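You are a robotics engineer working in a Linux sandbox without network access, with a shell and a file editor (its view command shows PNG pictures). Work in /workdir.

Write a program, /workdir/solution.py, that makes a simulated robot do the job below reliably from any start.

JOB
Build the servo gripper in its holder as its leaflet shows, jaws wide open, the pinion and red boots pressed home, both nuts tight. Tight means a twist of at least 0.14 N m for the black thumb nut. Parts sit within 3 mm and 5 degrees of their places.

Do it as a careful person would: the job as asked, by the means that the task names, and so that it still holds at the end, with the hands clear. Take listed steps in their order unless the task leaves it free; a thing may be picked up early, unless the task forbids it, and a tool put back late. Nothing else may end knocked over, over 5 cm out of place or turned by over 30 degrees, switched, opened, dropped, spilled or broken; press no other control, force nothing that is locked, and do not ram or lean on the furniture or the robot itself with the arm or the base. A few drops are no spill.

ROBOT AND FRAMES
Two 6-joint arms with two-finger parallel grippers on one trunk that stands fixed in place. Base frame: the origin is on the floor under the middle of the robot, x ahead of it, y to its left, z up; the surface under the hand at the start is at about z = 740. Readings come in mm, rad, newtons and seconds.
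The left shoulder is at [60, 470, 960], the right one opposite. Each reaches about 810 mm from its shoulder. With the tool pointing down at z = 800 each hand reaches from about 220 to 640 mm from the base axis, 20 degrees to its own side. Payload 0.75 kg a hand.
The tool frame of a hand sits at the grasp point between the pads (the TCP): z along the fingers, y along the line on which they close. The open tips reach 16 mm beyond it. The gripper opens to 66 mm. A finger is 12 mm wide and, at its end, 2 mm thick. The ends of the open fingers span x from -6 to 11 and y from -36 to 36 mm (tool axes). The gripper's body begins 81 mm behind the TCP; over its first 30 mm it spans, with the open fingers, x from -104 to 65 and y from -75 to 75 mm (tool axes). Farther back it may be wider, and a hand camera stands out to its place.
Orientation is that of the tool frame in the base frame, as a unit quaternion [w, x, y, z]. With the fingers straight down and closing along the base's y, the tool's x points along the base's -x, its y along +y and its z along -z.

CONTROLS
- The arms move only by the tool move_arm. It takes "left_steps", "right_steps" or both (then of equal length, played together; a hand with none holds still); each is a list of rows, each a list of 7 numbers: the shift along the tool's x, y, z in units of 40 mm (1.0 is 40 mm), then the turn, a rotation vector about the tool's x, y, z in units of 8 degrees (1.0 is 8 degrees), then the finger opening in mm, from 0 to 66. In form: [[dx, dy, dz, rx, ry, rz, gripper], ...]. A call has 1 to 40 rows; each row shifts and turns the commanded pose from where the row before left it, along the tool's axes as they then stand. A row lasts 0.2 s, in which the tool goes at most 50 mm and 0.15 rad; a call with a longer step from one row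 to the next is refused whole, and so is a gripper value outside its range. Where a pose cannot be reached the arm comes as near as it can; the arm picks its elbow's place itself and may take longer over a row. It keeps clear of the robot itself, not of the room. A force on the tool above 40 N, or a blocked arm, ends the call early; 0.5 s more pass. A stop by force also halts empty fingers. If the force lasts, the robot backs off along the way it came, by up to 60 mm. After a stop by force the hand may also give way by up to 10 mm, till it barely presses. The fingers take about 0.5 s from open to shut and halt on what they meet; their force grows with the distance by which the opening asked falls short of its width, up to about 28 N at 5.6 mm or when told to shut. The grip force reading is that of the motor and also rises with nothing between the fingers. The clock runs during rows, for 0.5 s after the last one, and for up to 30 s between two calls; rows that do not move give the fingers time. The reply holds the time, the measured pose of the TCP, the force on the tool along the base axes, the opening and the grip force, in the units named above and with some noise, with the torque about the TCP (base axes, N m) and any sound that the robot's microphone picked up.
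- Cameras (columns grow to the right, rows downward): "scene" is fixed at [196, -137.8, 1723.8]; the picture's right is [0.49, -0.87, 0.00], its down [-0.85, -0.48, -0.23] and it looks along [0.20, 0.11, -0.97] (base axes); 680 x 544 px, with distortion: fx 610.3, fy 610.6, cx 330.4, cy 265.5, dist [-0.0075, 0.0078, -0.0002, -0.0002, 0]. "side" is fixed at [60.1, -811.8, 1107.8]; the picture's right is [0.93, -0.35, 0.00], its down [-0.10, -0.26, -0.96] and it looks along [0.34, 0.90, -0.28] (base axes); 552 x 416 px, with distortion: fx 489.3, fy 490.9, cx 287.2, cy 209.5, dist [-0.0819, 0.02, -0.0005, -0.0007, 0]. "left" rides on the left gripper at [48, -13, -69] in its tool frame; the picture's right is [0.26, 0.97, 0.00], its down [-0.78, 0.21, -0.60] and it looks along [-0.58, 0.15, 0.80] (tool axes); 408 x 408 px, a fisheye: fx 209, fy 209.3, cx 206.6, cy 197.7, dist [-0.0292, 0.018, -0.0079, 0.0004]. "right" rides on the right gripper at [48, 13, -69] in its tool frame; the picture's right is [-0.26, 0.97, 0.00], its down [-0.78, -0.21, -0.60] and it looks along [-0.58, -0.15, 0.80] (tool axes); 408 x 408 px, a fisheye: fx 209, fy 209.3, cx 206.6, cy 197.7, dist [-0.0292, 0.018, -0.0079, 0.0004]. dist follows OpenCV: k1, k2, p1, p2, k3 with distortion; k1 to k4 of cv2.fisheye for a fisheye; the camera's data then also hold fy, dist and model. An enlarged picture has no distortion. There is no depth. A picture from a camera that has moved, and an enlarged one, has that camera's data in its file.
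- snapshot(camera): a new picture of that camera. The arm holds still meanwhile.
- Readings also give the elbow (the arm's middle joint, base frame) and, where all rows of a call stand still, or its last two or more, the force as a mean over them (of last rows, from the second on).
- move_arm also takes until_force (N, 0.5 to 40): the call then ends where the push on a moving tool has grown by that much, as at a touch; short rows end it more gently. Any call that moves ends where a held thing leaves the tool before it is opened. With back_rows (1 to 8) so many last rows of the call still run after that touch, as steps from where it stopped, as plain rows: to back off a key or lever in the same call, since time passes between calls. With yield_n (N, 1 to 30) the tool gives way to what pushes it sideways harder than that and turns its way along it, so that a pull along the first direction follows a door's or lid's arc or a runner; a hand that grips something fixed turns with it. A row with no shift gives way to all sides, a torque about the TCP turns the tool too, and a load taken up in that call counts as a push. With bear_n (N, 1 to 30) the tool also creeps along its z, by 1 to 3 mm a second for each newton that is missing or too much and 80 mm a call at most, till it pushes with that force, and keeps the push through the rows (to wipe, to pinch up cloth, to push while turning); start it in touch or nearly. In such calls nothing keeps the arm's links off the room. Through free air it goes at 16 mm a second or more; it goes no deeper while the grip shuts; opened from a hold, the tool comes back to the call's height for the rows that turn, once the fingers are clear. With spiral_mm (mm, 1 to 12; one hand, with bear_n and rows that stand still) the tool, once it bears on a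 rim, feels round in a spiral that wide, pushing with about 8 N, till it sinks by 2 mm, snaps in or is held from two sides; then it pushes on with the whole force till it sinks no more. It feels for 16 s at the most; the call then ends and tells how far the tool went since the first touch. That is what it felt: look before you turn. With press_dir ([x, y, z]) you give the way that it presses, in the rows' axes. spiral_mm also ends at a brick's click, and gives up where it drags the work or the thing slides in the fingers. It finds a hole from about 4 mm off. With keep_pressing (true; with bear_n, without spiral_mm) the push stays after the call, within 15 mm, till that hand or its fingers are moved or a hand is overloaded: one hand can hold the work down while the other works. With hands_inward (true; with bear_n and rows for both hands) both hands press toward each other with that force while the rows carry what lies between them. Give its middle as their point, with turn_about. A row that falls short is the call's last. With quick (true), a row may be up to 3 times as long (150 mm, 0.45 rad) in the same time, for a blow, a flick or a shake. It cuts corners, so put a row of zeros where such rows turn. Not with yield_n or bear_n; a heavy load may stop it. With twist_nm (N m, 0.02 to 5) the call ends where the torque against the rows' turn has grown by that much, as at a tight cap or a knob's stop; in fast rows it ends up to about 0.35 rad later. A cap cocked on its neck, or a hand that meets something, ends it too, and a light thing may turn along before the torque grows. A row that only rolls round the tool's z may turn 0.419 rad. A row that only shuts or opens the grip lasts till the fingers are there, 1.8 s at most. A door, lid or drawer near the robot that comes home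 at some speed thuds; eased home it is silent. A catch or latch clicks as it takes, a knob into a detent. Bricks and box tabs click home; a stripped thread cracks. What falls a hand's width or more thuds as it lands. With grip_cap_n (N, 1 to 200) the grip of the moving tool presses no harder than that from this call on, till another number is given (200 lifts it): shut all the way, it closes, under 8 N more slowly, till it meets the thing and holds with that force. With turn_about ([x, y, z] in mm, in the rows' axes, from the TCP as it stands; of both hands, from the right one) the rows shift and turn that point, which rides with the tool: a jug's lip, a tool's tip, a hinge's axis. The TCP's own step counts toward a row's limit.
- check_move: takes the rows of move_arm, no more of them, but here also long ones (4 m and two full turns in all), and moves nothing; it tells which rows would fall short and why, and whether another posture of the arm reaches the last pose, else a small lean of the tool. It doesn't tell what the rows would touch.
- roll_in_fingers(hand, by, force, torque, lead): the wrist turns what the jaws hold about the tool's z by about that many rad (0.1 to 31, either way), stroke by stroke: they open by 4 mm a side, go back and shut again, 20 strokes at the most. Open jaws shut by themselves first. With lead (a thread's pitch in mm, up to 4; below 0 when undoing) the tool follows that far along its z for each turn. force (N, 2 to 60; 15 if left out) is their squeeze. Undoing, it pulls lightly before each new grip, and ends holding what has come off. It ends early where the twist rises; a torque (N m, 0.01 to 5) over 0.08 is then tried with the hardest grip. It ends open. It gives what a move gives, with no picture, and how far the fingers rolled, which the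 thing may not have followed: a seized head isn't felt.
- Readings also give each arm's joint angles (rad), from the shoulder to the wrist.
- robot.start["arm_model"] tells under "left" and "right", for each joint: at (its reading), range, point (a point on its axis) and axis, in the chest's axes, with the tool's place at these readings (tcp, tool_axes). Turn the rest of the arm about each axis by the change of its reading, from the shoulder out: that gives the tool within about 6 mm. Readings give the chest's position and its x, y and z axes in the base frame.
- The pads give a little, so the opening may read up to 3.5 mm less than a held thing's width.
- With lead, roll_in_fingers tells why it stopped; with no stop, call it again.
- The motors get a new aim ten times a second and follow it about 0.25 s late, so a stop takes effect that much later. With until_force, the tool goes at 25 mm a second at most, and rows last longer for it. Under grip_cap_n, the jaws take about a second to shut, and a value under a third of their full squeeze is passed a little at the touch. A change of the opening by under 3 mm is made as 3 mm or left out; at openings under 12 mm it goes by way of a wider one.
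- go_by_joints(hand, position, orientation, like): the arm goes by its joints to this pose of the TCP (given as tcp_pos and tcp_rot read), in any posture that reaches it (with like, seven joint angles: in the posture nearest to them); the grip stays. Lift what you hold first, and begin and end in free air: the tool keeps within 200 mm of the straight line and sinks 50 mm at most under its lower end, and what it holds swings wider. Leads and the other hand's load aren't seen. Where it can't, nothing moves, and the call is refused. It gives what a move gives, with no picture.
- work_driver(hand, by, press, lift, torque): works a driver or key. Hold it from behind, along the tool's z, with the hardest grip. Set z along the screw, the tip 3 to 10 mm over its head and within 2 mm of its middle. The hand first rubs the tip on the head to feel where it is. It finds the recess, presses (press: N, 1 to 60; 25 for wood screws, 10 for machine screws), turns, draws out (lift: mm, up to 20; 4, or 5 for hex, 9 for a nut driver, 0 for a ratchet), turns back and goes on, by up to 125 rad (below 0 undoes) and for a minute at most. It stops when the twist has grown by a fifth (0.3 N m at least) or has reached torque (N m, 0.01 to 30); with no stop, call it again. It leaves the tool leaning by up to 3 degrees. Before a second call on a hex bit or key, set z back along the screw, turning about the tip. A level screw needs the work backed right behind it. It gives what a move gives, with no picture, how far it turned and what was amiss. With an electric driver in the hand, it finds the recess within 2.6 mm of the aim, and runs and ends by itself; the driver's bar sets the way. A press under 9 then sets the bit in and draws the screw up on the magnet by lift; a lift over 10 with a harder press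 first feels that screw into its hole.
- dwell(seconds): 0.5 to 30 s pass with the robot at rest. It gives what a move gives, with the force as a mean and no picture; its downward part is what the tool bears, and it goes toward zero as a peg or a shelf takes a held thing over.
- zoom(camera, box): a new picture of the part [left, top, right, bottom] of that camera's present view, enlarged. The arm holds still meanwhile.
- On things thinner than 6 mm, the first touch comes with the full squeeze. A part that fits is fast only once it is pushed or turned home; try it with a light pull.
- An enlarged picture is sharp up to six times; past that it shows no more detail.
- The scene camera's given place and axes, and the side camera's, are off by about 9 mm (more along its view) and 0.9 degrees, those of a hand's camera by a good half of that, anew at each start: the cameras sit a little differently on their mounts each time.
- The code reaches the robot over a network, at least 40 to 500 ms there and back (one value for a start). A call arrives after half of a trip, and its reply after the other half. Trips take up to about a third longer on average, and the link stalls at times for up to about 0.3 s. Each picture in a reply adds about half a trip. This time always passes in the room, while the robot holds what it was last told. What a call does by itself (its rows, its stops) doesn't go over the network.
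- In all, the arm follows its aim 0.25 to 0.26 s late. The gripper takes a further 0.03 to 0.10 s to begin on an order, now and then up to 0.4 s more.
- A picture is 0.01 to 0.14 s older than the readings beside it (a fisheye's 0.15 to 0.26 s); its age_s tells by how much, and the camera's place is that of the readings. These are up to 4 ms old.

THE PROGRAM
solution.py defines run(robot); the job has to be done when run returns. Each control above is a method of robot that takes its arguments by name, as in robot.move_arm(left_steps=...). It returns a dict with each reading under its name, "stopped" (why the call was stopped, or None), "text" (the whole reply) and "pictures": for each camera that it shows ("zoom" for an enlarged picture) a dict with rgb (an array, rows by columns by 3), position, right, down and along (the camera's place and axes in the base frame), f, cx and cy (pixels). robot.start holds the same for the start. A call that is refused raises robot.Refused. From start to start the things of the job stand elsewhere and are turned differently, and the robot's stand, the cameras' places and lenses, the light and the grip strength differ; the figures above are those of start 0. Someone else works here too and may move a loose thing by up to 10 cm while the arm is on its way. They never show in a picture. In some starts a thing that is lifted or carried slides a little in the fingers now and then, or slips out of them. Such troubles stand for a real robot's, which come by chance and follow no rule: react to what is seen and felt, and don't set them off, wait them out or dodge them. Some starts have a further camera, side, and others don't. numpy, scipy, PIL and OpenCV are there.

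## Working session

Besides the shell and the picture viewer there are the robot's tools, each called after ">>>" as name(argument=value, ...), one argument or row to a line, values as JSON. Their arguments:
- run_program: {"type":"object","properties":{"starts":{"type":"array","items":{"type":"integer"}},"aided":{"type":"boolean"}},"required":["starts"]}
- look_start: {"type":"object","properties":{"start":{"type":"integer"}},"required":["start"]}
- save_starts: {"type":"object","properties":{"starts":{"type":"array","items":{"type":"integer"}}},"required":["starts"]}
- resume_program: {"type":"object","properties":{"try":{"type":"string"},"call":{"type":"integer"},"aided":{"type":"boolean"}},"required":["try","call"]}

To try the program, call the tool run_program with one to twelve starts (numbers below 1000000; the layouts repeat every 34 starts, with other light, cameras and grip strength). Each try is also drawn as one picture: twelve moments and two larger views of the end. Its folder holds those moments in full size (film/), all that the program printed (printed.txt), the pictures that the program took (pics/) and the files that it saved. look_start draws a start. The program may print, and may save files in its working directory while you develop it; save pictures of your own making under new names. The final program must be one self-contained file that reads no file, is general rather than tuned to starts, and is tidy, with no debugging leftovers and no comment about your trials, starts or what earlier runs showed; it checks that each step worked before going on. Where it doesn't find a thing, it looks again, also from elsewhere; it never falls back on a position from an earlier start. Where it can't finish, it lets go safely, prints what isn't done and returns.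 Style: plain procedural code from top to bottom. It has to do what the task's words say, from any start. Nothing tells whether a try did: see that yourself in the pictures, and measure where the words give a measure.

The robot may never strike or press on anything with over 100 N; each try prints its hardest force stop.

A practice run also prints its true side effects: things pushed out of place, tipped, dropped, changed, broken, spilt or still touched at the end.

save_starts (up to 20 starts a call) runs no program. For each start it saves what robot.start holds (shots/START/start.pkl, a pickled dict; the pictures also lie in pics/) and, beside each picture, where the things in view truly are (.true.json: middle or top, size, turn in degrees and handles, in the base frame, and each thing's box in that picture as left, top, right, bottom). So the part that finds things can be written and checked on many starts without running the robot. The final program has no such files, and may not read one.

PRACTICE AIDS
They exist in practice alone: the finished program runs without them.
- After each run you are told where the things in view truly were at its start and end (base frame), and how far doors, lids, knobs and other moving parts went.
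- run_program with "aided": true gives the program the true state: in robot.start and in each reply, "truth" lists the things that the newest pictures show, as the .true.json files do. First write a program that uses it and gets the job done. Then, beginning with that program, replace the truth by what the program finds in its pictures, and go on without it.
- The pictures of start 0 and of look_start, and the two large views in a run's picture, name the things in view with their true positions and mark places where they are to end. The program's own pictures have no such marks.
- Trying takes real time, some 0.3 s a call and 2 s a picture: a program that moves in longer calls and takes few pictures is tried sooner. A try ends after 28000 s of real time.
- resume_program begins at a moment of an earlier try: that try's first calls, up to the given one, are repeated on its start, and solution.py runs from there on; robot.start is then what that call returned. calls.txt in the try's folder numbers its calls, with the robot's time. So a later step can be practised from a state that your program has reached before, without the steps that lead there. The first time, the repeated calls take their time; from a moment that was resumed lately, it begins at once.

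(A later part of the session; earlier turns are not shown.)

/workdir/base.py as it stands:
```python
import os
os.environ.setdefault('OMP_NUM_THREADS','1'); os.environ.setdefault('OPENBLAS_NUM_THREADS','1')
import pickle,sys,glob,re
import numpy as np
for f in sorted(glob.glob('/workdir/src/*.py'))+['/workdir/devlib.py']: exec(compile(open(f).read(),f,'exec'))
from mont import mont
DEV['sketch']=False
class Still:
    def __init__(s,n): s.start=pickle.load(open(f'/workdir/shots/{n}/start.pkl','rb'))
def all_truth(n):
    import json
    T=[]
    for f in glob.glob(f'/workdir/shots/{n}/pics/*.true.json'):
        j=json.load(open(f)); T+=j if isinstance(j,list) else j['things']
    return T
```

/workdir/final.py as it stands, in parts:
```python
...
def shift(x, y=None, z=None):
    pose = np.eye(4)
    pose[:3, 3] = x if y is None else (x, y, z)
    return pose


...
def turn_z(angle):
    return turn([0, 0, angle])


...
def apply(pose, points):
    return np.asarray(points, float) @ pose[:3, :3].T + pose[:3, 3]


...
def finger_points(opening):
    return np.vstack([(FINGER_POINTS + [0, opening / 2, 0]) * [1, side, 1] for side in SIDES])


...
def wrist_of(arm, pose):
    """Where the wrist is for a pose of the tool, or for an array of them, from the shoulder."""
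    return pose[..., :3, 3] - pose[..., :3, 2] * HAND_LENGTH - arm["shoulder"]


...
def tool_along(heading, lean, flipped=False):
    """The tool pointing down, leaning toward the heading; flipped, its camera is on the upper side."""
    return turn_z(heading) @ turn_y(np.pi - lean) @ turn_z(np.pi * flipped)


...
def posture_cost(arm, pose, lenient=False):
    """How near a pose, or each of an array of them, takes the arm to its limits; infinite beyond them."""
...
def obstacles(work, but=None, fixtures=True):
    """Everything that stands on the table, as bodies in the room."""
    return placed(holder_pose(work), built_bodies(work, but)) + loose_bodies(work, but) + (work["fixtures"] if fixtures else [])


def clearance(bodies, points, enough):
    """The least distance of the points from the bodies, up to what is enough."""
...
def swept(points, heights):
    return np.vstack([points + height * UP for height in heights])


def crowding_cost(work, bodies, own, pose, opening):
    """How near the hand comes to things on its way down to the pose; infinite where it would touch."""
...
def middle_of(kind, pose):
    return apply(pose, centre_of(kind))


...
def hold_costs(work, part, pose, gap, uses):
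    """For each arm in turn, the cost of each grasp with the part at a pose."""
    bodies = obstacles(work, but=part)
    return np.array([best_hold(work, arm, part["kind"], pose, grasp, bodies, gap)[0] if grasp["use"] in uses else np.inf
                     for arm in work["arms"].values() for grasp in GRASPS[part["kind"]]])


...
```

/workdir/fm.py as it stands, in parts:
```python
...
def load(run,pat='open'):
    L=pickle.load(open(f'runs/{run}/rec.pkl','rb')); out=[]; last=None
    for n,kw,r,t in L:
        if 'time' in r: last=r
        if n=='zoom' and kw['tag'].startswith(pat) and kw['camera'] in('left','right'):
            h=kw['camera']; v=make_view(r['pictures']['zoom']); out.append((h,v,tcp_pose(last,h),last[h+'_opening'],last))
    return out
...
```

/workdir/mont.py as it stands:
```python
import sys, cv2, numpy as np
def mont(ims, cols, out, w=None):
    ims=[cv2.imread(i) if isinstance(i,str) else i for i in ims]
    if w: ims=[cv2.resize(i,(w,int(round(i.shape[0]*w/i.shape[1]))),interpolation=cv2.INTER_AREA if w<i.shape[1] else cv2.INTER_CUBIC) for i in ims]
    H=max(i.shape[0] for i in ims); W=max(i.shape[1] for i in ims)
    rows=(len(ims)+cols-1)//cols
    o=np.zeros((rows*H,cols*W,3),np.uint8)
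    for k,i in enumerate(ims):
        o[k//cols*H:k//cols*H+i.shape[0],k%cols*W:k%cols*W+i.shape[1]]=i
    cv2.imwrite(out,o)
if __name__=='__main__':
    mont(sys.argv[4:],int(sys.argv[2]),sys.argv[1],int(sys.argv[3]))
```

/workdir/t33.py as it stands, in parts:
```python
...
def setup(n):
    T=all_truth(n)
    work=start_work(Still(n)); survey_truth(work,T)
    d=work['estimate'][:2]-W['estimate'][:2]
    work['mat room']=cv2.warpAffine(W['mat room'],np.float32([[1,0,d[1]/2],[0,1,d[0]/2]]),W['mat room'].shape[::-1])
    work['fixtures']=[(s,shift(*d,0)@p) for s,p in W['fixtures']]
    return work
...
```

```bash
cd /workdir; awk '$1>=490 && $1<=497 || $1>=545 && $1<=551' runs/028_start0/log.txt | cut -c1-200; cat t33.py; ls runs/028_start0/*.pkl; ls shots | tr '\n' ' '
```

```text
490 830 refine scene found 0.60 n 513 surprise 0.2 [-0.1 -0.1 0.1 -0. 0. -0. ]
490 830 fixtures [array([210., 55.])]
490 830 plan nut part 4.1 seat 0.1 direct 4.7 best 4.7 right build at [0. 0. 10.] z [0.5 0. -0.87] x [-0.87 0. -0.5 ] None
492 838 refine right found 0.47 n 104 surprise 0.6 [-1.1 0.5 0.4 -0.1 0.1 0. ]
492 838 part nut True [-0.9 0.6 0. 0. 0. -0. ]
494 841 sink 14 [3.7 2.6 11.5] [0.8 -1. -0. ] [10. 7. -5.]
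495 843 sink 5 [0.4 -0.6 -0.3] [-0.1 0. -0.1] [1. 1. -3.]
496 844 sink 0 [-1.4 -1.5 -2.8] [-0.4 0.6 0.1] [0. -0. 4.]
497 846 PICK FAILED nut [([518.0, -55.0, 814.0], -77.0, 0, [806.0, 822.0]), ([594.0, -50.0, 748.0], -105.0, 0, [740.0, 756.0])]
545 957 refine right found 0.47 n 103 surprise 1.7 [-0.9 -0.4 0.1 -0.3 0.3 0. ]
545 957 part nut True [-0.5 -0. 0. 0. 0. -0. ]
547 960 sink 14 [-0.7 0.5 -1.6] [-0.1 0.1 0.2] [4. 2. 3.]
548 962 sink 5 [2. 2.1 6.1] [0.5 -0.6 0.2] [-16. -12. 4.]
549 963 sink 0 [-0.5 -0.6 -0.7] [-0.3 0.2 -0.1] [-17. -11. 4.]
550 963 refine right found 0.40 n 111 surprise 1.4 [-0. -0.3 0.2 -0.3 0.2 0. ]
550 963 part nut True [0.3 0.1 0. 0. 0. 0. ]
551 965 gripped 20.5 21.4 [([518.0, -55.0, 814.0], -74.0, 0, [806.0, 822.0]), ([594.0, -50.0, 748.0], -105.0, 0, [740.0, 756.0])]
551 965 slip [1.4 0.8 0.2 0. 0.6 0.1]
from base import *
import time
W=pickle.load(open('/workdir/runs/026_start14/state_51.pkl','rb'))
def setup(n):
    T=all_truth(n)
    work=start_work(Still(n)); survey_truth(work,T)
    d=work['estimate'][:2]-W['estimate'][:2]
    work['mat room']=cv2.warpAffine(W['mat room'],np.float32([[1,0,d[1]/2],[0,1,d[0]/2]]),W['mat room'].shape[::-1])
    work['fixtures']=[(s,shift(*d,0)@p) for s,p in W['fixtures']]
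    return work
if __name__=='__main__':
  DEV['log']=open('/dev/null','w')
  for n in map(int,sys.argv[1:]):
    work=setup(n); out=[]; t0=time.time()
    for kind,seat in STEPS:
        c=[p for p in work['parts'] if p['kind']==kind and p['state']=='loose']
        if not c: work['parts'].append(dict(kind=kind,state='built',seat=seat)); out.append(kind+':-'); continue
        s=kind+':'
        for it in range(5):
            P=[(plan(work,p,holder_pose(work)@seat),p) for p in c]; P=[x for x in P if x[0]]
            if not P: s+='NONE'; p=c[0]; break
            r,p=min(P,key=lambda x:x[0][0]); s+='%s%.0f%s'%(r[1]['hand'][0].upper(),r[0],r[2]['use'][0] if r[2]['use']!='build' else '')
            if r[3] is None: break
            p['pose']=r[3]; s+='>'
        out.append(s); p.update(state='built',seat=seat)
    print(n,work['estimate'][:2],' '.join(out),'%.0fs'%(time.time()-t0),flush=True)
runs/028_start0/rec.pkl
runs/028_start0/state_105.pkl
runs/028_start0/state_156.pkl
runs/028_start0/state_204.pkl
runs/028_start0/state_250.pkl
runs/028_start0/state_296.pkl
runs/028_start0/state_340.pkl
runs/028_start0/state_487.pkl
runs/028_start0/state_673.pkl
runs/028_start0/state_798.pkl
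runs/028_start0/state_936.pkl
0 1 10 11 12 13 14 15 16 17 18 19 2 3 4 5 6 7 8 9 
```

```bash
cd /workdir; cat > t41.py <<'EOF'
from t33 import *
DEV['log']=open('/dev/null','w')
def truth_of(n):
    T=all_truth(n)
    for f in sorted(glob.glob(f'/workdir/runs/*_start{n}/rec.pkl')):
        for c in pickle.load(open(f,'rb'))[:45]:
            T+= c[2].get('truth',[])
    return T
import t33
t33.all_truth=truth_of
for n in map(int,sys.argv[1:]):
    try: work=setup(n)
    except Exception as e: print(n,'no',e); continue
    # drop duplicates
    P=[]
    for p in work['parts']:
        if not any(q['kind']==p['kind'] and np.linalg.norm(q['pose'][:3,3]-p['pose'][:3,3])<12 for q in P): P.append(p)
    work['parts']=P
    first={id(p):hold_costs(work,p,p['pose'],APPROACH_GAP,('build','move','askew')).min() for p in P}
    out=[]
    for kind,seat in STEPS:
        c=[p for p in work['parts'] if p['kind']==kind and p['state']=='loose']
        if not c: work['parts'].append(dict(kind=kind,state='built',seat=seat)); out.append(kind+':-'); continue
        costs=[hold_costs(work,p,p['pose'],APPROACH_GAP,('build','move','askew')).min() for p in c]
        p=c[int(np.argmin(costs))]
        out.append('%s:%.1f>%.1f%s'%(kind[:3],first[id(p)],min(costs),'' if min(costs)<2 else middle_of(kind,p['pose'])[:2].round())); p.update(state='built',seat=seat)
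    print(n,work['estimate'][:2],' '.join(out),flush=True)
EOF
nproc; (for g in "0 1 2 3 4" "5 6 7 8 9" "10 11 12 13 14" "15 16 17 18 19"; do python t41.py $g > /tmp/o_${g// /_}.txt 2>&1 & done; wait); cat /tmp/o_0_* /tmp/o_5_* /tmp/o_10_* /tmp/o_15_*
```

```text
2
0 [485. -55.] ser:0.0>0.0 pla:0.0>0.0 pin:0.0>0.0 rac:0.0>0.0 rac:0.0>0.0 cov:0.0>0.0 nut:0.0>0.0 nut:1.4>4.1[594. -50.] boo:0.0>0.0 boo:0.0>0.0
1 [485.  -5.] ser:0.0>0.0 pla:0.0>0.0 pin:0.0>0.0 rac:0.0>0.0 rac:0.4>1.0 cov:0.0>0.0 nut:0.0>0.0 nut:0.0>0.0 boo:0.0>0.0 boo:0.4>0.6
2 [485.  -5.] ser:0.0>0.0 pla:0.0>0.0 pin:0.0>0.0 rac:0.0>0.0 rac:0.0>0.0 cov:0.0>0.0 nut:0.0>0.0 nut:0.0>0.0 boo:0.0>0.0 boo:0.0>0.0
3 [535.  95.] ser:0.0>0.0 pla:0.1>0.1 pin:0.0>0.0 rac:0.0>0.0 rac:0.0>0.0 cov:0.0>0.0 nut:0.0>0.0 nut:0.0>0.0 boo:0.0>0.0 boo:0.0>0.0
4 [535.  -5.] ser:0.0>0.0 pla:0.0>0.0 pin:0.0>0.0 rac:0.0>0.0 rac:0.0>0.0 cov:0.0>0.0 nut:0.0>0.0 nut:2.0>3.3[641. -72.] boo:0.0>0.0 boo:0.0>0.0
5 [485. 145.] ser:0.0>0.0 pla:0.0>0.0 pin:0.0>0.0 rac:0.0>0.0 rac:0.0>0.0 cov:0.0>0.0 nut:0.0>0.0 nut:2.5>inf[577.  54.] boo:0.0>0.0 boo:0.2>1.5
6 [485.  -5.] ser:0.0>0.0 pla:0.0>0.0 pin:0.0>0.0 rac:0.0>0.0 rac:0.0>0.0 cov:0.0>0.0 nut:0.0>0.0 nut:0.0>0.0 boo:0.0>0.0 boo:inf>inf[583.  14.]
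7 [535. -55.] ser:0.0>0.0 pla:0.0>0.0 pin:0.0>0.0 rac:0.0>0.0 rac:3.5>inf[646. -14.] cov:0.0>0.0 nut:0.0>0.0 nut:0.0>0.0 boo:0.0>0.0 boo:0.0>0.0
8 [485.  45.] ser:0.0>0.0 pla:0.0>0.0 pin:0.2>0.2 rac:0.0>0.0 rac:0.0>0.0 cov:0.4>0.4 nut:0.0>0.0 nut:0.0>0.0 boo:0.0>0.0 boo:0.0>0.0
9 [485. -55.] ser:0.0>0.0 pla:0.0>0.0 pin:0.0>0.0 rac:0.0>0.0 rac:0.0>0.0 cov:0.0>0.0 nut:0.0>0.0 nut:0.0>0.0 boo:0.0>0.0 boo:0.0>0.0
10 [485.  45.] ser:0.1>0.1 pla:0.0>0.0 pin:0.0>0.0 rac:0.0>0.0 rac:0.0>0.0 cov:2.2>3.0[595.  35.] nut:0.0>0.0 nut:1.5>1.1 boo:0.0>0.0 boo:0.0>0.1
11 [485.  45.] ser:1.4>1.4 pla:0.0>0.0 pin:0.0>0.0 rac:0.0>0.0 rac:0.0>0.0 cov:0.0>0.0 nut:0.0>0.0 nut:0.0>0.0 boo:0.0>0.0 boo:0.3>0.7
12 no list index out of range
13 [485. -55.] ser:0.0>0.0 pla:0.0>0.0 pin:0.0>0.0 rac:0.0>0.0 rac:0.0>0.0 cov:0.9>0.9 nut:0.0>0.0 nut:0.1>0.8 boo:0.0>0.0 boo:0.0>0.0
14 [485.  95.] ser:0.0>0.0 pla:0.0>0.0 pin:1.5>1.5 rac:0.0>0.0 rac:0.0>0.0 cov:0.0>0.0 nut:0.0>0.0 nut:0.0>0.0 boo:0.0>0.0 boo:0.4>0.9
15 [485. -55.] ser:0.2>0.2 pla:0.0>0.0 pin:0.0>0.0 rac:0.0>0.0 rac:0.0>0.0 cov:0.0>0.0 nut:0.0>0.0 nut:0.3>0.3 boo:0.0>0.0 boo:0.0>0.0
16 no list index out of range
17 [485.  45.] ser:0.0>0.0 pla:0.0>0.0 pin:0.0>0.0 rac:0.0>0.0 rac:0.0>0.0 cov:0.0>0.0 nut:0.0>0.0 nut:1.0>0.9 boo:0.0>0.0 boo:0.0>0.0
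18 [535. -55.] ser:0.0>0.0 pla:0.0>0.0 pin:0.0>0.0 rac:0.0>0.0 rac:0.0>0.0 cov:0.0>0.0 nut:0.0>0.0 nut:0.4>0.4 boo:0.0>0.0 boo:0.0>0.0
19 [585.  -5.] ser:0.0>0.0 pla:0.7>0.7 pin:2.9>2.9[ 681. -106.] rac:0.0>0.0 rac:0.0>0.0 cov:0.0>0.0 nut:0.0>0.0 nut:0.0>0.0 boo:0.0>0.0 boo:0.1>0.1
```

```bash
cd /workdir; cat > t42.py <<'EOF'
from t33 import *
DEV['log']=open('/dev/null','w')
import t33
def truth_of(n):
    T=all_truth(n)
    for f in sorted(glob.glob(f'/workdir/runs/*_start{n}/rec.pkl')):
        for c in pickle.load(open(f,'rb'))[:45]:
            T+= c[2].get('truth',[])
    return T
t33.all_truth=truth_of
def setup2(n):
    work=setup(n); P=[]
    for p in work['parts']:
        if not any(q['kind']==p['kind'] and np.linalg.norm(q['pose'][:3,3]-p['pose'][:3,3])<12 for q in P): P.append(p)
    work['parts']=P; return work
if __name__=='__main__':
  for n,k,xy in((6,'boot',(583,14)),(5,'nut',(577,54)),(7,'rack',(646,-14))):
    work=setup2(n); print(n,[(p['kind'],middle_of(p['kind'],p['pose'])[:2].round()) for p in work['parts']])
    hard=min((p for p in work['parts'] if p['kind']==k),key=lambda p:np.hypot(*(middle_of(k,p['pose'])[:2]-xy)))
    out=[]
    for kind,seat in STEPS:
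        out.append('%s %.1f'%(kind,hold_costs(work,hard,hard['pose'],APPROACH_GAP,('build','move','askew')).min()))
        c=[p for p in work['parts'] if p['kind']==kind and p['state']=='loose' and p is not hard]
        if not c: work['parts'].append(dict(kind=kind,state='built',seat=seat)); continue
        c[0].update(state='built',seat=seat)
    print(out)
EOF
python t42.py; python mont.py v/a.png 3 520 shots/6/pics/*scene.png shots/5/pics/*scene.png shots/7/pics/*scene.png
```

```text
6 [('servo', array([284.,  -4.])), ('plate', array([410., 127.])), ('cover', array([375.,   2.])), ('rack', array([ 282., -114.])), ('rack', array([289.,  87.])), ('pinion', array([ 428., -101.])), ('boot', array([ 512., -130.])), ('nut', array([551.,  89.])), ('boot', array([583.,  14.])), ('nut', array([375., -84.]))]
['servo inf', 'plate inf', 'pinion inf', 'rack inf', 'rack inf', 'cover inf', 'nut inf', 'nut inf', 'boot inf', 'boot inf']
5 [('servo', array([515., -15.])), ('plate', array([530., 284.])), ('cover', array([424.,  45.])), ('rack', array([379., 118.])), ('rack', array([295., 140.])), ('pinion', array([391., -44.])), ('boot', array([335.,   5.])), ('nut', array([577.,  54.])), ('boot', array([513.,  43.])), ('nut', array([245., 263.]))]
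['servo 2.5', 'plate 2.5', 'pinion 3.1', 'rack 3.2', 'rack inf', 'cover inf', 'nut inf', 'nut inf', 'boot inf', 'boot inf']
7 [('servo', array([ 442., -216.])), ('plate', array([464.,  88.])), ('cover', array([ 328., -224.])), ('rack', array([646., -14.])), ('rack', array([344.,  95.])), ('pinion', array([ 561., -228.])), ('boot', array([304., -43.])), ('nut', array([422., -93.])), ('boot', array([ 513., -165.])), ('nut', array([409.,  -4.]))]
['servo 3.5', 'plate 3.5', 'pinion 3.8', 'rack 3.8', 'rack inf', 'cover inf', 'nut inf', 'nut inf', 'boot inf', 'boot inf']
```

View /workdir/v/a.png

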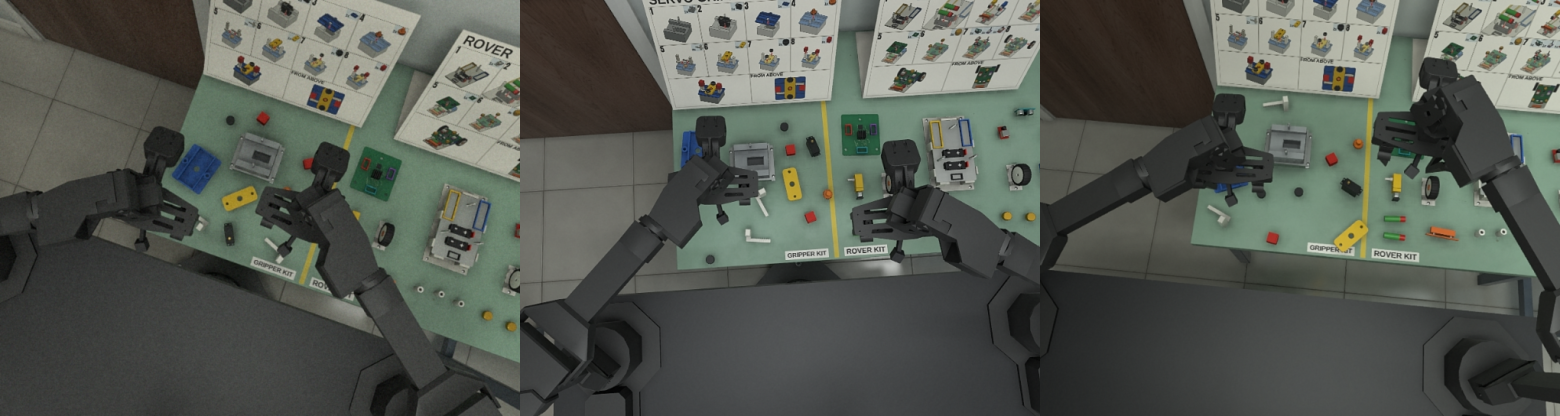

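```bash
cd /workdir; cat > t43.py <<'EOF'
from t42 import *
n,k,xy=6,'boot',(583,14)
work=setup2(n)
hard=min((p for p in work['parts'] if p['kind']==k),key=lambda p:np.hypot(*(middle_of(k,p['pose'])[:2]-xy)))
print(six(hard['pose']), hard['pose'][:3,:3].round(2))
m=middle_of(k,hard['pose']); bodies=obstacles(work,but=hard)
for tipz in (744,749):
  R=[]
  for arm in work['arms'].values():
    for h in range(0,360,10):
      for lean in range(0,65,5):
        for roll in range(0,360,15):
            T=shift(m[0],m[1],tipz+np.cos(lean*DEG)+5.1*np.sin(lean*DEG))@tool_along(h*DEG,lean*DEG)@turn_z(roll*DEG)@shift(-TIP)
            pc=posture_cost(arm,T)
            if pc==np.inf: continue
            hr=clearance(bodies,swept(apply(T,HAND_POINTS),(0,30)),40); ot=apply(T,HAND_CORNERS)[:,2].min()-740
            R.append((round(min(hr,ot),1),arm['hand'],h,lean,roll,round(float(pc),1),round(np.linalg.norm(wrist_of(arm,T))),round(np.arcsin(abs(T[2,1]))/DEG)))
  R.sort(reverse=True)
  for lim in (0,10,20,40): print(tipz,lim,[r for r in R if r[-1]<=lim][:3])
EOF
python t43.py
```

```text
[586.9  25.3 749.4  55.1 -77.2  55.1] [[ 0.   -0.95 -0.33]
 [ 0.    0.33 -0.95]
 [ 1.    0.    0.  ]]
744 0 [(np.float64(27.6), 'left', 310, 30, 180, 3.2, 585, 0), (np.float64(23.8), 'left', 300, 35, 180, 1.4, 577, 0), (np.float64(19.7), 'left', 330, 30, 180, 3.1, 586, 0)]
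744 10 [(np.float64(27.6), 'left', 310, 30, 180, 3.2, 585, 0), (np.float64(25.4), 'left', 300, 35, 195, 1.5, 577, 9), (np.float64(23.8), 'left', 300, 35, 180, 1.4, 577, 0)]
744 20 [(np.float64(27.6), 'left', 310, 30, 180, 3.2, 585, 0), (np.float64(25.4), 'left', 300, 35, 195, 1.5, 577, 9), (np.float64(23.8), 'left', 300, 35, 180, 1.4, 577, 0)]
744 40 [(np.float64(27.9), 'left', 290, 40, 105, 2.2, 576, 38), (np.float64(27.6), 'left', 310, 30, 180, 3.2, 585, 0), (np.float64(27.2), 'left', 290, 40, 75, 1.8, 577, 38)]
749 0 [(np.float64(29.6), 'left', 310, 30, 180, 3.2, 585, 0), (np.float64(26.1), 'left', 300, 35, 180, 1.2, 576, 0), (np.float64(22.7), 'left', 330, 30, 180, 2.7, 586, 0)]
749 10 [(np.float64(29.6), 'left', 310, 30, 180, 3.2, 585, 0), (np.float64(26.1), 'left', 300, 35, 180, 1.2, 576, 0), (np.float64(25.5), 'left', 300, 35, 165, 1.5, 576, 9)]
749 20 [(np.float64(29.6), 'left', 310, 30, 180, 3.2, 585, 0), (np.float64(26.1), 'left', 300, 35, 180, 1.2, 576, 0), (np.float64(25.5), 'left', 300, 35, 165, 1.5, 576, 9)]
749 40 [(np.float64(31.5), 'left', 290, 40, 105, 2.2, 575, 38), (np.float64(31.4), 'left', 290, 40, 90, 1.4, 576, 40), (np.float64(29.6), 'left', 310, 30, 180, 3.2, 585, 0)]
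```

```bash
cd /workdir; cat > t44.py <<'EOF'
from t42 import *
n,k,xy=6,'boot',(583,14)
work=setup2(n)
hard=min((p for p in work['parts'] if p['kind']==k),key=lambda p:np.hypot(*(middle_of(k,p['pose'])[:2]-xy)))
bodies=obstacles(work,but=hard); arm=work['arms']['left']
for g in GRASPS['boot']:
    if g['use']!='askew': continue
    for t in TURNS['boot']:
        T=hard['pose']@t@g['pose']
        if T[2,2]<0 and posture_cost(arm,T)<np.inf:
            f=swept(apply(T,finger_points(g['width']+12)),(0,5,11,25))
            print(round(np.arctan2(T[1,2],T[0,2])/DEG),round(np.arccos(-T[2,2])/DEG),'w %.1f pc %.1f'%(g['width'],posture_cost(arm,T)),'cr',crowding_cost(work,bodies,(SHAPES[k],hard['pose']),T,g['width']+12),'ot %.0f f %.1f own %.1f fr %.1f hr %.1f'%(apply(T,HAND_CORNERS)[:,2].min()-740,f[:,2].min()-740,clearance([(SHAPES[k],hard['pose'])],f,9),clearance(bodies,f,9),clearance(bodies,swept(apply(T,HAND_POINTS),(0,30)),40)))
EOF
python t44.py | head -40
```

```text
-64 50 w 32.7 pc 0.3 cr inf ot -9 f 3.4 own 4.3 fr -3.3 hr 19.9
-64 50 w 32.7 pc 0.3 cr inf ot 8 f 3.4 own 4.6 fr -3.3 hr 9.8
-64 40 w 32.7 pc 0.6 cr inf ot 16 f 3.4 own 4.6 fr -3.5 hr 20.1
-64 40 w 32.7 pc 1.1 cr inf ot 24 f 3.4 own 5.1 fr -2.9 hr 13.2
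-49 40 w 31.8 pc 1.0 cr inf ot 16 f 3.4 own 4.7 fr -5.9 hr 10.4
-49 40 w 31.8 pc 0.5 cr inf ot 24 f 3.4 own 4.7 fr -5.9 hr 8.6
-34 40 w 28.7 pc 1.3 cr inf ot 16 f 3.4 own 6.1 fr -5.9 hr 4.0
-34 40 w 28.7 pc 0.5 cr inf ot 24 f 3.4 own 6.0 fr -5.9 hr 2.8
```

```bash
cd /workdir; cat >> t44.py <<'EOF'
for s,p in bodies: print([k for k in SHAPES if SHAPES[k] is s], apply(p,s['low']).round(), apply(p,s['high']).round(), round(clearance([(s,p)],f,9),1))
EOF
python t44.py | tail -32 | cut -c1-100
```

```text
-64 50 w 32.7 pc 0.3 cr inf ot -9 f 3.4 own 4.3 fr -3.3 hr 19.9
-64 50 w 32.7 pc 0.3 cr inf ot 8 f 3.4 own 4.6 fr -3.3 hr 9.8
-64 40 w 32.7 pc 0.6 cr inf ot 16 f 3.4 own 4.6 fr -3.5 hr 20.1
-64 40 w 32.7 pc 1.1 cr inf ot 24 f 3.4 own 5.1 fr -2.9 hr 13.2
-49 40 w 31.8 pc 1.0 cr inf ot 16 f 3.4 own 4.7 fr -5.9 hr 10.4
-49 40 w 31.8 pc 0.5 cr inf ot 24 f 3.4 own 4.7 fr -5.9 hr 8.6
-34 40 w 28.7 pc 1.3 cr inf ot 16 f 3.4 own 6.1 fr -5.9 hr 4.0
-34 40 w 28.7 pc 0.5 cr inf ot 24 f 3.4 own 6.0 fr -5.9 hr 2.8
['holder'] [437.  52. 740.] [533. -62. 758.] 8.0
['housing'] [443.  37. 744.] [527. -47. 812.] -5.9
['servo'] [265. -25. 740.] [303.  17. 782.] 9
['plate'] [351.  99. 740.] [469. 155. 752.] 9
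['cover'] [360.  45. 740.] [390. -41. 748.] 9
['rack'] [282. -80. 740.] [ 283. -148.  789.] 9
['rack'] [285. 120. 740.] [294.  53. 789.] 9
['pinion'] [ 410. -103.  740.] [446. -99. 764.] 9
['boot'] [ 509. -146.  740.] [ 515. -114.  759.] 9
['nut'] [547. 104. 740.] [555.  74. 755.] 9
['nut'] [360. -86. 740.] [390. -82. 755.] 9
[] [ 491. -348.  739.] [ 609. -242.  824.] 9
[] [ 403. -290.  739.] [ 449. -268.  777.] 9
[] [ 387. -520.  739.] [ 587. -464.  824.] 9
[] [ 379. -284.  739.] [ 397. -272.  759.] 9
[] [ 375. -382.  739.] [ 453. -340.  809.] 9
[] [ 327. -304.  739.] [ 343. -290.  759.] 9
[] [ 325. -286.  739.] [ 341. -254.  767.] 9
[] [ 308. -493.  739.] [ 333. -462.  762.] 9
[] [ 293. -430.  739.] [ 327. -352.  785.] 9
[] [ 283. -288.  739.] [ 299. -252.  767.] 9
[] [ 281. -306.  739.] [ 299. -292.  762.] 9
[] [ 655. -532.  739.] [ 745.  308. 1019.] 9
```

```bash
cd /workdir; cat > t45.py <<'EOF'
from t42 import *
R=[]
for n in range(20):
    try: work=setup2(n)
    except Exception: continue
    h=work['estimate'][:2]
    for p in work['parts']:
        m=middle_of(p['kind'],p['pose'])[:2]
        pts=apply(p['pose'],SHAPES[p['kind']]['corners']); pts[:,2]=741
        R.append((n,p['kind'],m,m-h,min(np.hypot(m[0]-60,m[1]-470),np.hypot(m[0]-60,m[1]+470)),np.maximum(np.abs(m-h)-[48,57.5],0)))
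for r in sorted(R,key=lambda r:-r[4])[:22]: print(r[0],r[1],r[2].round(),r[3].round(),round(r[4]))
print('nearest to holder')
for r in sorted(R,key=lambda r:np.linalg.norm(r[5]))[:10]: print(r[0],r[1],r[2].round(),r[3].round(),r[5].round())
print(np.min([r[3] for r in R],0),np.max([r[3] for r in R],0),len(R))
EOF
python t45.py
```

```text
7 rack [646. -14.] [111.  41.] 743
19 pinion [ 681. -106.] [  96. -101.] 720
4 nut [641. -72.] [106. -67.] 704
14 pinion [593. -17.] [ 108. -112.] 699
11 servo [588.  18.] [103. -27.] 695
6 boot [583.  14.] [98. 19.] 694
3 plate [597. -35.] [  62. -130.] 691
10 cover [595.  35.] [110. -10.] 690
10 nut [597. -42.] [112. -87.] 687
1 rack [571.  13.] [86. 18.] 686
19 plate [653. 136.] [ 68. 141.] 681
0 nut [594. -50.] [109.   5.] 679
17 rack [577.  39.] [92. -6.] 673
15 servo [574.  47.] [ 89. 102.] 666
5 nut [577.  54.] [ 92. -91.] 664
17 nut [603. -91.] [ 118. -136.] 662
8 pinion [559. -35.] [ 74. -80.] 662
15 nut [608. 100.] [123. 155.] 661
1 boot [596. -90.] [111. -85.] 657
18 plate [591.  90.] [ 56. 145.] 653
3 plate [551. -49.] [  16. -144.] 647
11 boot [590. 100.] [105.  55.] 646
nearest to holder
2 servo [486. -14.] [ 1. -9.] [0. 0.]
3 servo [534.  83.] [ -1. -12.] [0. 0.]
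3 plate [514.  85.] [-21. -10.] [0. 0.]
3 plate [537.  94.] [ 2. -1.] [0. 0.]
3 pinion [536.  95.] [1. 0.] [0. 0.]
3 rack [528. 103.] [-7.  8.] [0. 0.]
3 rack [542.  80.] [  7. -14.] [0. 0.]
3 cover [542.  78.] [  7. -17.] [0. 0.]
3 rack [530. 108.] [-5. 13.] [0. 0.]
3 nut [545.  88.] [10. -7.] [0. 0.]
[-240.   -215.15] [123.  201.3] 194
```

```bash
cd /workdir; awk '$1>=385 && $1<=487 || $1>=660 && $1<=700' runs/028_start0/log.txt | grep -E "piece|back|tighten|started|built nut" | cut -c1-150 | tail -62
```

```text
413 666  piece 0.15 idle -9.00 walked 0.6 20.5 [-15. -19. 0.] [113.0, -105.0] [809.0, 740.0]
415 672 back [0.8 -0.7 -0. ] [-19. -11. 0.] [113.0, -105.0]
417 678  piece 0.13 idle -9.00 walked 1.5 20.3 [-13. -17. 1.] [-29.0, -105.0] [809.0, 740.0]
419 684 back [-0.2 0.6 -0.2] [-19. -10. 0.] [-29.0, -105.0]
421 690  piece 0.10 idle -9.00 walked 0.3 20.5 [-15. -18. 2.] [-172.0, -105.0] [808.0, 740.0]
423 696 back [-0.6 -1.2 -0.3] [-19. -11. 1.] [-172.0, -105.0]
425 702  piece 0.11 idle -9.00 walked 1.6 20.5 [-13. -17. 1.] [45.0, -105.0] [808.0, 740.0]
427 708 back [1.1 -0.4 -0.4] [-18. -11. 1.] [45.0, -105.0]
429 714  piece 0.04 idle -9.00 walked 2.4 20.5 [-12. -16. 4.] [-98.0, -105.0] [808.0, 740.0]
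431 720 back [-1.4 0.5 0.3] [-10. -6. 1.] [-98.0, -105.0]
433 727  piece 0.16 idle -9.00 walked 0.6 20.5 [-15. -19. 2.] [117.0, -105.0] [807.0, 740.0]
435 733 back [0.6 -1. -0.7] [-20. -12. 0.] [117.0, -105.0]
436 734  piece 0.04 idle -9.00 walked 1.1 30.4 [17. 10. -5.] [117.0, -105.0] [807.0, 740.0]
437 736  piece 0.05 idle -9.00 walked 1.2 30.4 [14. 11. -4.] [117.0, -105.0] [807.0, 740.0]
438 738  piece 0.04 idle -9.00 walked 3.2 30.4 [-10. -12. 2.] [117.0, -105.0] [807.0, 740.0]
439 739  piece 0.06 idle -9.00 walked 0.8 30.4 [-11. -13. 1.] [117.0, -105.0] [807.0, 740.0]
440 741  piece 0.09 idle -9.00 walked 1.0 30.4 [-13. -17. 1.] [117.0, -105.0] [807.0, 740.0]
441 745 back [0.2 -0.6 0.4] [-19. -11. 1.] [117.0, -105.0]
443 749  piece 0.11 idle 0.04 walked 0.3 20.3 [14. 9. -5.] [87.0, -105.0] [807.0, 740.0]
444 750  piece 0.01 idle 0.05 walked 0.3 20.3 [14. 10. -5.] [57.0, -105.0] [807.0, 740.0]
445 752  piece 0.05 idle 0.04 walked 0.8 20.3 [-9. -9. 0.] [27.0, -105.0] [807.0, 740.0]
446 754  piece 0.13 idle 0.06 walked 1.3 20.3 [-10. -13. 1.] [-3.0, -105.0] [807.0, 740.0]
447 755  piece 0.10 idle 0.09 walked 1.1 20.3 [-14. -17. 1.] [-25.0, -105.0] [807.0, 740.0]
449 761 back [0.7 -0.3 0. ] [-19. -10. 1.] [-25.0, -105.0]
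451 764  piece 0.09 idle 0.04 walked 0.7 20.3 [16. 10. -2.] [-55.0, -105.0] [807.0, 740.0]
452 766  piece 0.05 idle 0.05 walked 0.6 20.3 [14. 10. -5.] [-86.0, -105.0] [807.0, 740.0]
453 768  piece 0.05 idle 0.04 walked 1.2 20.3 [-9. -10. 1.] [-116.0, -105.0] [807.0, 740.0]
454 769  piece 0.08 idle 0.06 walked 1.7 20.3 [-11. -13. 3.] [-146.0, -105.0] [806.0, 740.0]
455 771  piece 0.14 idle 0.09 walked 2.0 20.3 [-16. -20. 3.] [-169.0, -105.0] [806.0, 740.0]
457 777 back [-1.1 -0.1 1. ] [-19. -12. 1.] [-169.0, -105.0]
459 780  piece 0.11 idle 0.04 walked 0.7 20.5 [16. 10. -4.] [162.0, -105.0] [806.0, 740.0]
460 782  piece 0.01 idle 0.05 walked 0.4 20.5 [10. 6. -6.] [131.0, -105.0] [806.0, 740.0]
461 784  piece 0.08 idle 0.04 walked 0.6 20.5 [-11. -11. 2.] [101.0, -105.0] [806.0, 740.0]
462 785  piece 0.07 idle 0.06 walked 0.9 20.5 [-10. -12. 1.] [71.0, -105.0] [806.0, 740.0]
463 787  piece 0.11 idle 0.09 walked 0.7 20.5 [-15. -18. 2.] [49.0, -105.0] [806.0, 740.0]
465 793 back [0. -0.4 -0.8] [-19. -12. 0.] [49.0, -105.0]
467 796  piece 0.09 idle 0.04 walked 0.4 20.5 [16. 11. -5.] [20.0, -105.0] [806.0, 740.0]
468 798  piece 0.04 idle 0.05 walked 0.4 20.5 [12. 9. -4.] [-10.0, -105.0] [806.0, 740.0]
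469 799  piece 0.10 idle 0.04 walked 0.8 20.5 [-11. -11. 2.] [-33.0, -105.0] [806.0, 740.0]
470 801  piece 0.19 idle 0.06 walked 2.2 20.5 [-9. -13. 1.] [-53.0, -105.0] [806.0, 740.0]
471 802  piece 0.28 idle 0.09 walked 4.5 20.5 [-13. -18. 2.] [-61.0, -105.0] [806.0, 740.0]
473 808 back [-0.3 0.2 -0.1] [-19. -10. 1.] [-61.0, -105.0]
475 811  piece 0.25 idle 0.04 walked 0.5 20.5 [15. 10. -4.] [-73.0, -105.0] [806.0, 740.0]
477 814 back [0.1 -0.7 0. ] [-19. -12. 1.] [-73.0, -105.0]
479 818  piece 0.31 idle 0.04 walked 0.4 20.5 [15. 10. -1.] [-81.0, -105.0] [806.0, 740.0]
486 824 built nut right found 0.47 n 105 [-1.6 0.7 1. -0.3 1.1 -0. ]
661 1223  piece 0.22 idle 0.02 walked 1.2 20.5 [-15. -15. 2.] [-69.0, -91.0] [806.0, 806.0]
663 1226 back [-0.3 1. -0.3] [4. 4. -5.] [-69.0, -92.0]
665 1229  piece 0.25 idle 0.02 walked 1.7 20.8 [-6. -8. 5.] [-69.0, -92.0] [806.0, 806.0]
672 1235 built nut right found 0.34 n 94 [0.1 1.2 -0. 1.6 -1. -0. ]
675 1240 tighten right at [0. 0. 10.] z [0.5 0. -0.87] x [-0.87 0. -0.5 ] [-322.5 -465. ] 0.9572577961694577
679 1247  piece 1.87 idle -9.00 walked 5.4 30.7 [15. 3. 2.] [-69.0, -92.0] [808.0, 806.0]
680 1249  piece 0.04 idle -9.00 walked 6.2 30.7 [14. 12. -4.] [-69.0, -92.0] [806.0, 806.0]
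681 1251  piece 0.05 idle -9.00 walked 2.2 30.7 [-10. -11. 2.] [-69.0, -92.0] [806.0, 806.0]
682 1252  piece 0.10 idle -9.00 walked 4.1 30.7 [-10. -14. 2.] [-69.0, -92.0] [806.0, 806.0]
683 1254  piece 0.11 idle -9.00 walked 3.4 30.7 [-13. -15. 1.] [-69.0, -92.0] [806.0, 806.0]
685 1260 back [0.9 0.4 2.2] [-18. -12. 2.] [-69.0, -92.0]
689 1265  piece 0.16 idle 1.87 walked 1.0 20.5 [15. 10. -3.] [-69.0, -92.0] [806.0, 806.0]
690 1266  piece 0.26 idle 0.04 walked 1.2 20.5 [14. 11. -4.] [-69.0, -92.0] [806.0, 806.0]
692 1270 back [-0.3 0.4 0.4] [-20. -12. 1.] [-69.0, -92.0]
694 1273  piece 0.24 idle 1.87 walked 1.5 20.5 [16. 11. -5.] [-70.0, -92.0] [806.0, 806.0]
695 1275  piece 0.28 idle 0.04 walked 1.2 20.5 [15. 10. -4.] [-70.0, -92.0] [806.0, 806.0]
```

```bash
cd /workdir; cat > t46.py <<'EOF'
import pickle,sys,numpy as np
for run in sys.argv[1:]:
    C=pickle.load(open(f'runs/{run}/rec.pkl','rb'))
    first=None; last=None; out=[]
    for i,(n,kw,r) in enumerate(C):
        T=[t for t in r.get('truth',[]) if 'thumb nut' in t['name'] and abs(t['foot_top_z'][0]-806.5)<2]
        if first is None and T and T[0]['foot_top_z'][0]==806: first=np.array(T[0]['centre'][:2])
        if first is None: continue
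        A=[t for t in T if np.linalg.norm(t['centre'][:2]-first)<8]; B=[t for t in T if np.linalg.norm(t['centre'][:2]-first)>8]
        if A and A[0]['yaw']!=last:
            last=A[0]['yaw']; out.append('%d(%.0fs):%d%s'%(i,r.get('time',0),last,'/%d@%d'%(B[0]['yaw'],B[0]['foot_top_z'][0]) if B else ''))
    print(run,' '.join(out)); print()
EOF
python t46.py 028_start0 028_start1 028_start9 028_start10 028_start14
```

```text
028_start0 454(769s):-146 455(771s):-169 459(780s):162 460(782s):131 461(784s):101 462(785s):71 463(787s):49 467(796s):20 468(798s):-10 469(799s):-33 470(801s):-53 471(802s):-61 474(810s):-60 475(811s):-73 478(816s):-72 479(818s):-81 481(820s):-80 488(830s):-79 490(0s):-78 494(841s):-77 547(960s):-76 549(963s):-75 551(965s):-74 552(967s):-73 554(970s):-72 567(985s):-71 571(0s):-70 575(1001s):-71 576(1002s):-70 610(1098s):-69 611(1103s):-70/143@808 614(1112s):-69 615(1118s):-70/-37@808 620(1133s):-69/143@807 694(1273s):-70/-92@806 768(1393s):-69/-92@806

028_start1 530(846s):-46 531(848s):-61 532(849s):-62 535(856s):-91 536(857s):-122 537(859s):-152 538(860s):-166 542(867s):165 543(869s):134 544(870s):105 545(872s):91 549(879s):63 550(881s):50 554(887s):39 557(891s):40 558(893s):32 559(894s):24 560(896s):19 561(897s):15 566(904s):16 567(0s):17 569(0s):18 570(909s):25 573(916s):26 580(930s):28 581(932s):29 583(934s):30 584(938s):31 597(949s):32 603(0s):33 607(963s):34 611(0s):35 612(976s):36 620(993s):39 626(1007s):40 640(1038s):41 648(1063s):42 653(1076s):43 654(1081s):42/123@808 656(1087s):43/123@808 665(1113s):44/-177@807 681(1144s):45/-27@807 682(1145s):44/-57@807 686(1154s):45/-118@807 694(1170s):47/93@806 700(1179s):46/-56@806 715(1202s):47/-93@807 716(1203s):46/-94@806 871(1430s):47/-94@806 899(1460s):46/-94@806

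028_start9 482(830s):4 483(832s):-19 487(842s):-48 488(844s):-78 489(845s):-108 490(847s):-138 491(848s):-161 495(858s):169 496(860s):139 497(861s):110 498(863s):90 499(864s):77 502(872s):78 503(874s):64 504(875s):65 505(877s):66 507(880s):55 508(882s):56 512(887s):57 519(900s):58 521(907s):67 524(911s):68 527(915s):69 532(0s):70 542(932s):71 551(946s):72 556(952s):73 560(958s):74 571(984s):75 615(1101s):74/39@808 618(1110s):75 640(1160s):74/13@807 648(1177s):75/-137@806 650(1180s):74/164@806 681(1230s):75/86@806 682(1232s):74/85@806 685(1236s):75/86@806 686(1238s):74/85@806 808(1423s):75/86@806

028_start10 549(878s):-143 550(879s):-173 551(881s):157 552(882s):142 553(883s):144 559(894s):115 560(895s):84 561(897s):54 562(899s):24 563(900s):10 569(911s):-20 570(912s):-49 571(914s):-75 572(916s):-93 574(921s):-91 578(926s):-90 579(927s):-102 580(928s):-100 581(930s):-98 582(931s):-97 584(934s):-96 585(935s):-106 586(937s):-117 587(938s):-123 588(940s):-127 589(941s):-126 590(942s):-123 591(943s):-121 592(944s):-120 593(946s):-119 600(960s):-114 601(0s):-113 602(962s):-112 603(964s):-111 604(965s):-109 605(966s):-108 607(968s):-104 608(970s):-103 610(973s):-101 611(975s):-100 614(978s):-99 617(980s):-98 618(981s):-97 619(982s):-96 623(987s):-95 624(993s):-93 628(997s):-92 630(999s):-91 632(1003s):-90 636(1011s):-89 637(1016s):-88 644(1028s):-87 648(1037s):-86 649(1043s):-85 651(1050s):-84 653(1052s):-83 654(1058s):-80 656(1065s):-78 658(1072s):-77 660(1079s):-76 677(1127s):-75/52@808 685(1150s):-76/52@807 686(1152s):-75/52@807 705(1189s):-74/-127@807 720(1218s):-73/53@806 758(1277s):-74/-103@806 761(1281s):-73/-102@806 762(1283s):-74/-103@806 812(1350s):-73/-102@806 870(1435s):-74/-102@806 871(1436s):-73/-102@806

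028_start14 449(657s):146 450(658s):116 451(660s):86 452(661s):56 453(663s):26 454(664s):-4 455(665s):-26 459(675s):-57 460(676s):-87 461(678s):-117 462(679s):-146 463(681s):-176 464(682s):162 470(693s):139 471(695s):123 473(698s):124 475(700s):109 476(701s):111 477(702s):115 478(704s):116 479(705s):104 480(706s):105 481(707s):107 482(708s):109 491(725s):111 498(731s):112 501(735s):113 502(739s):114 515(753s):115 519(756s):114 521(758s):115 534(779s):116 535(784s):117 539(793s):118 544(812s):120 547(819s):121 553(833s):122 555(840s):121 558(847s):122 571(883s):123/-92@808 601(941s):124/148@806 603(944s):123/88@806 618(970s):124/-49@806 619(972s):123/-51@806 648(1009s):122/-51@806 731(1120s):123/-51@806
```

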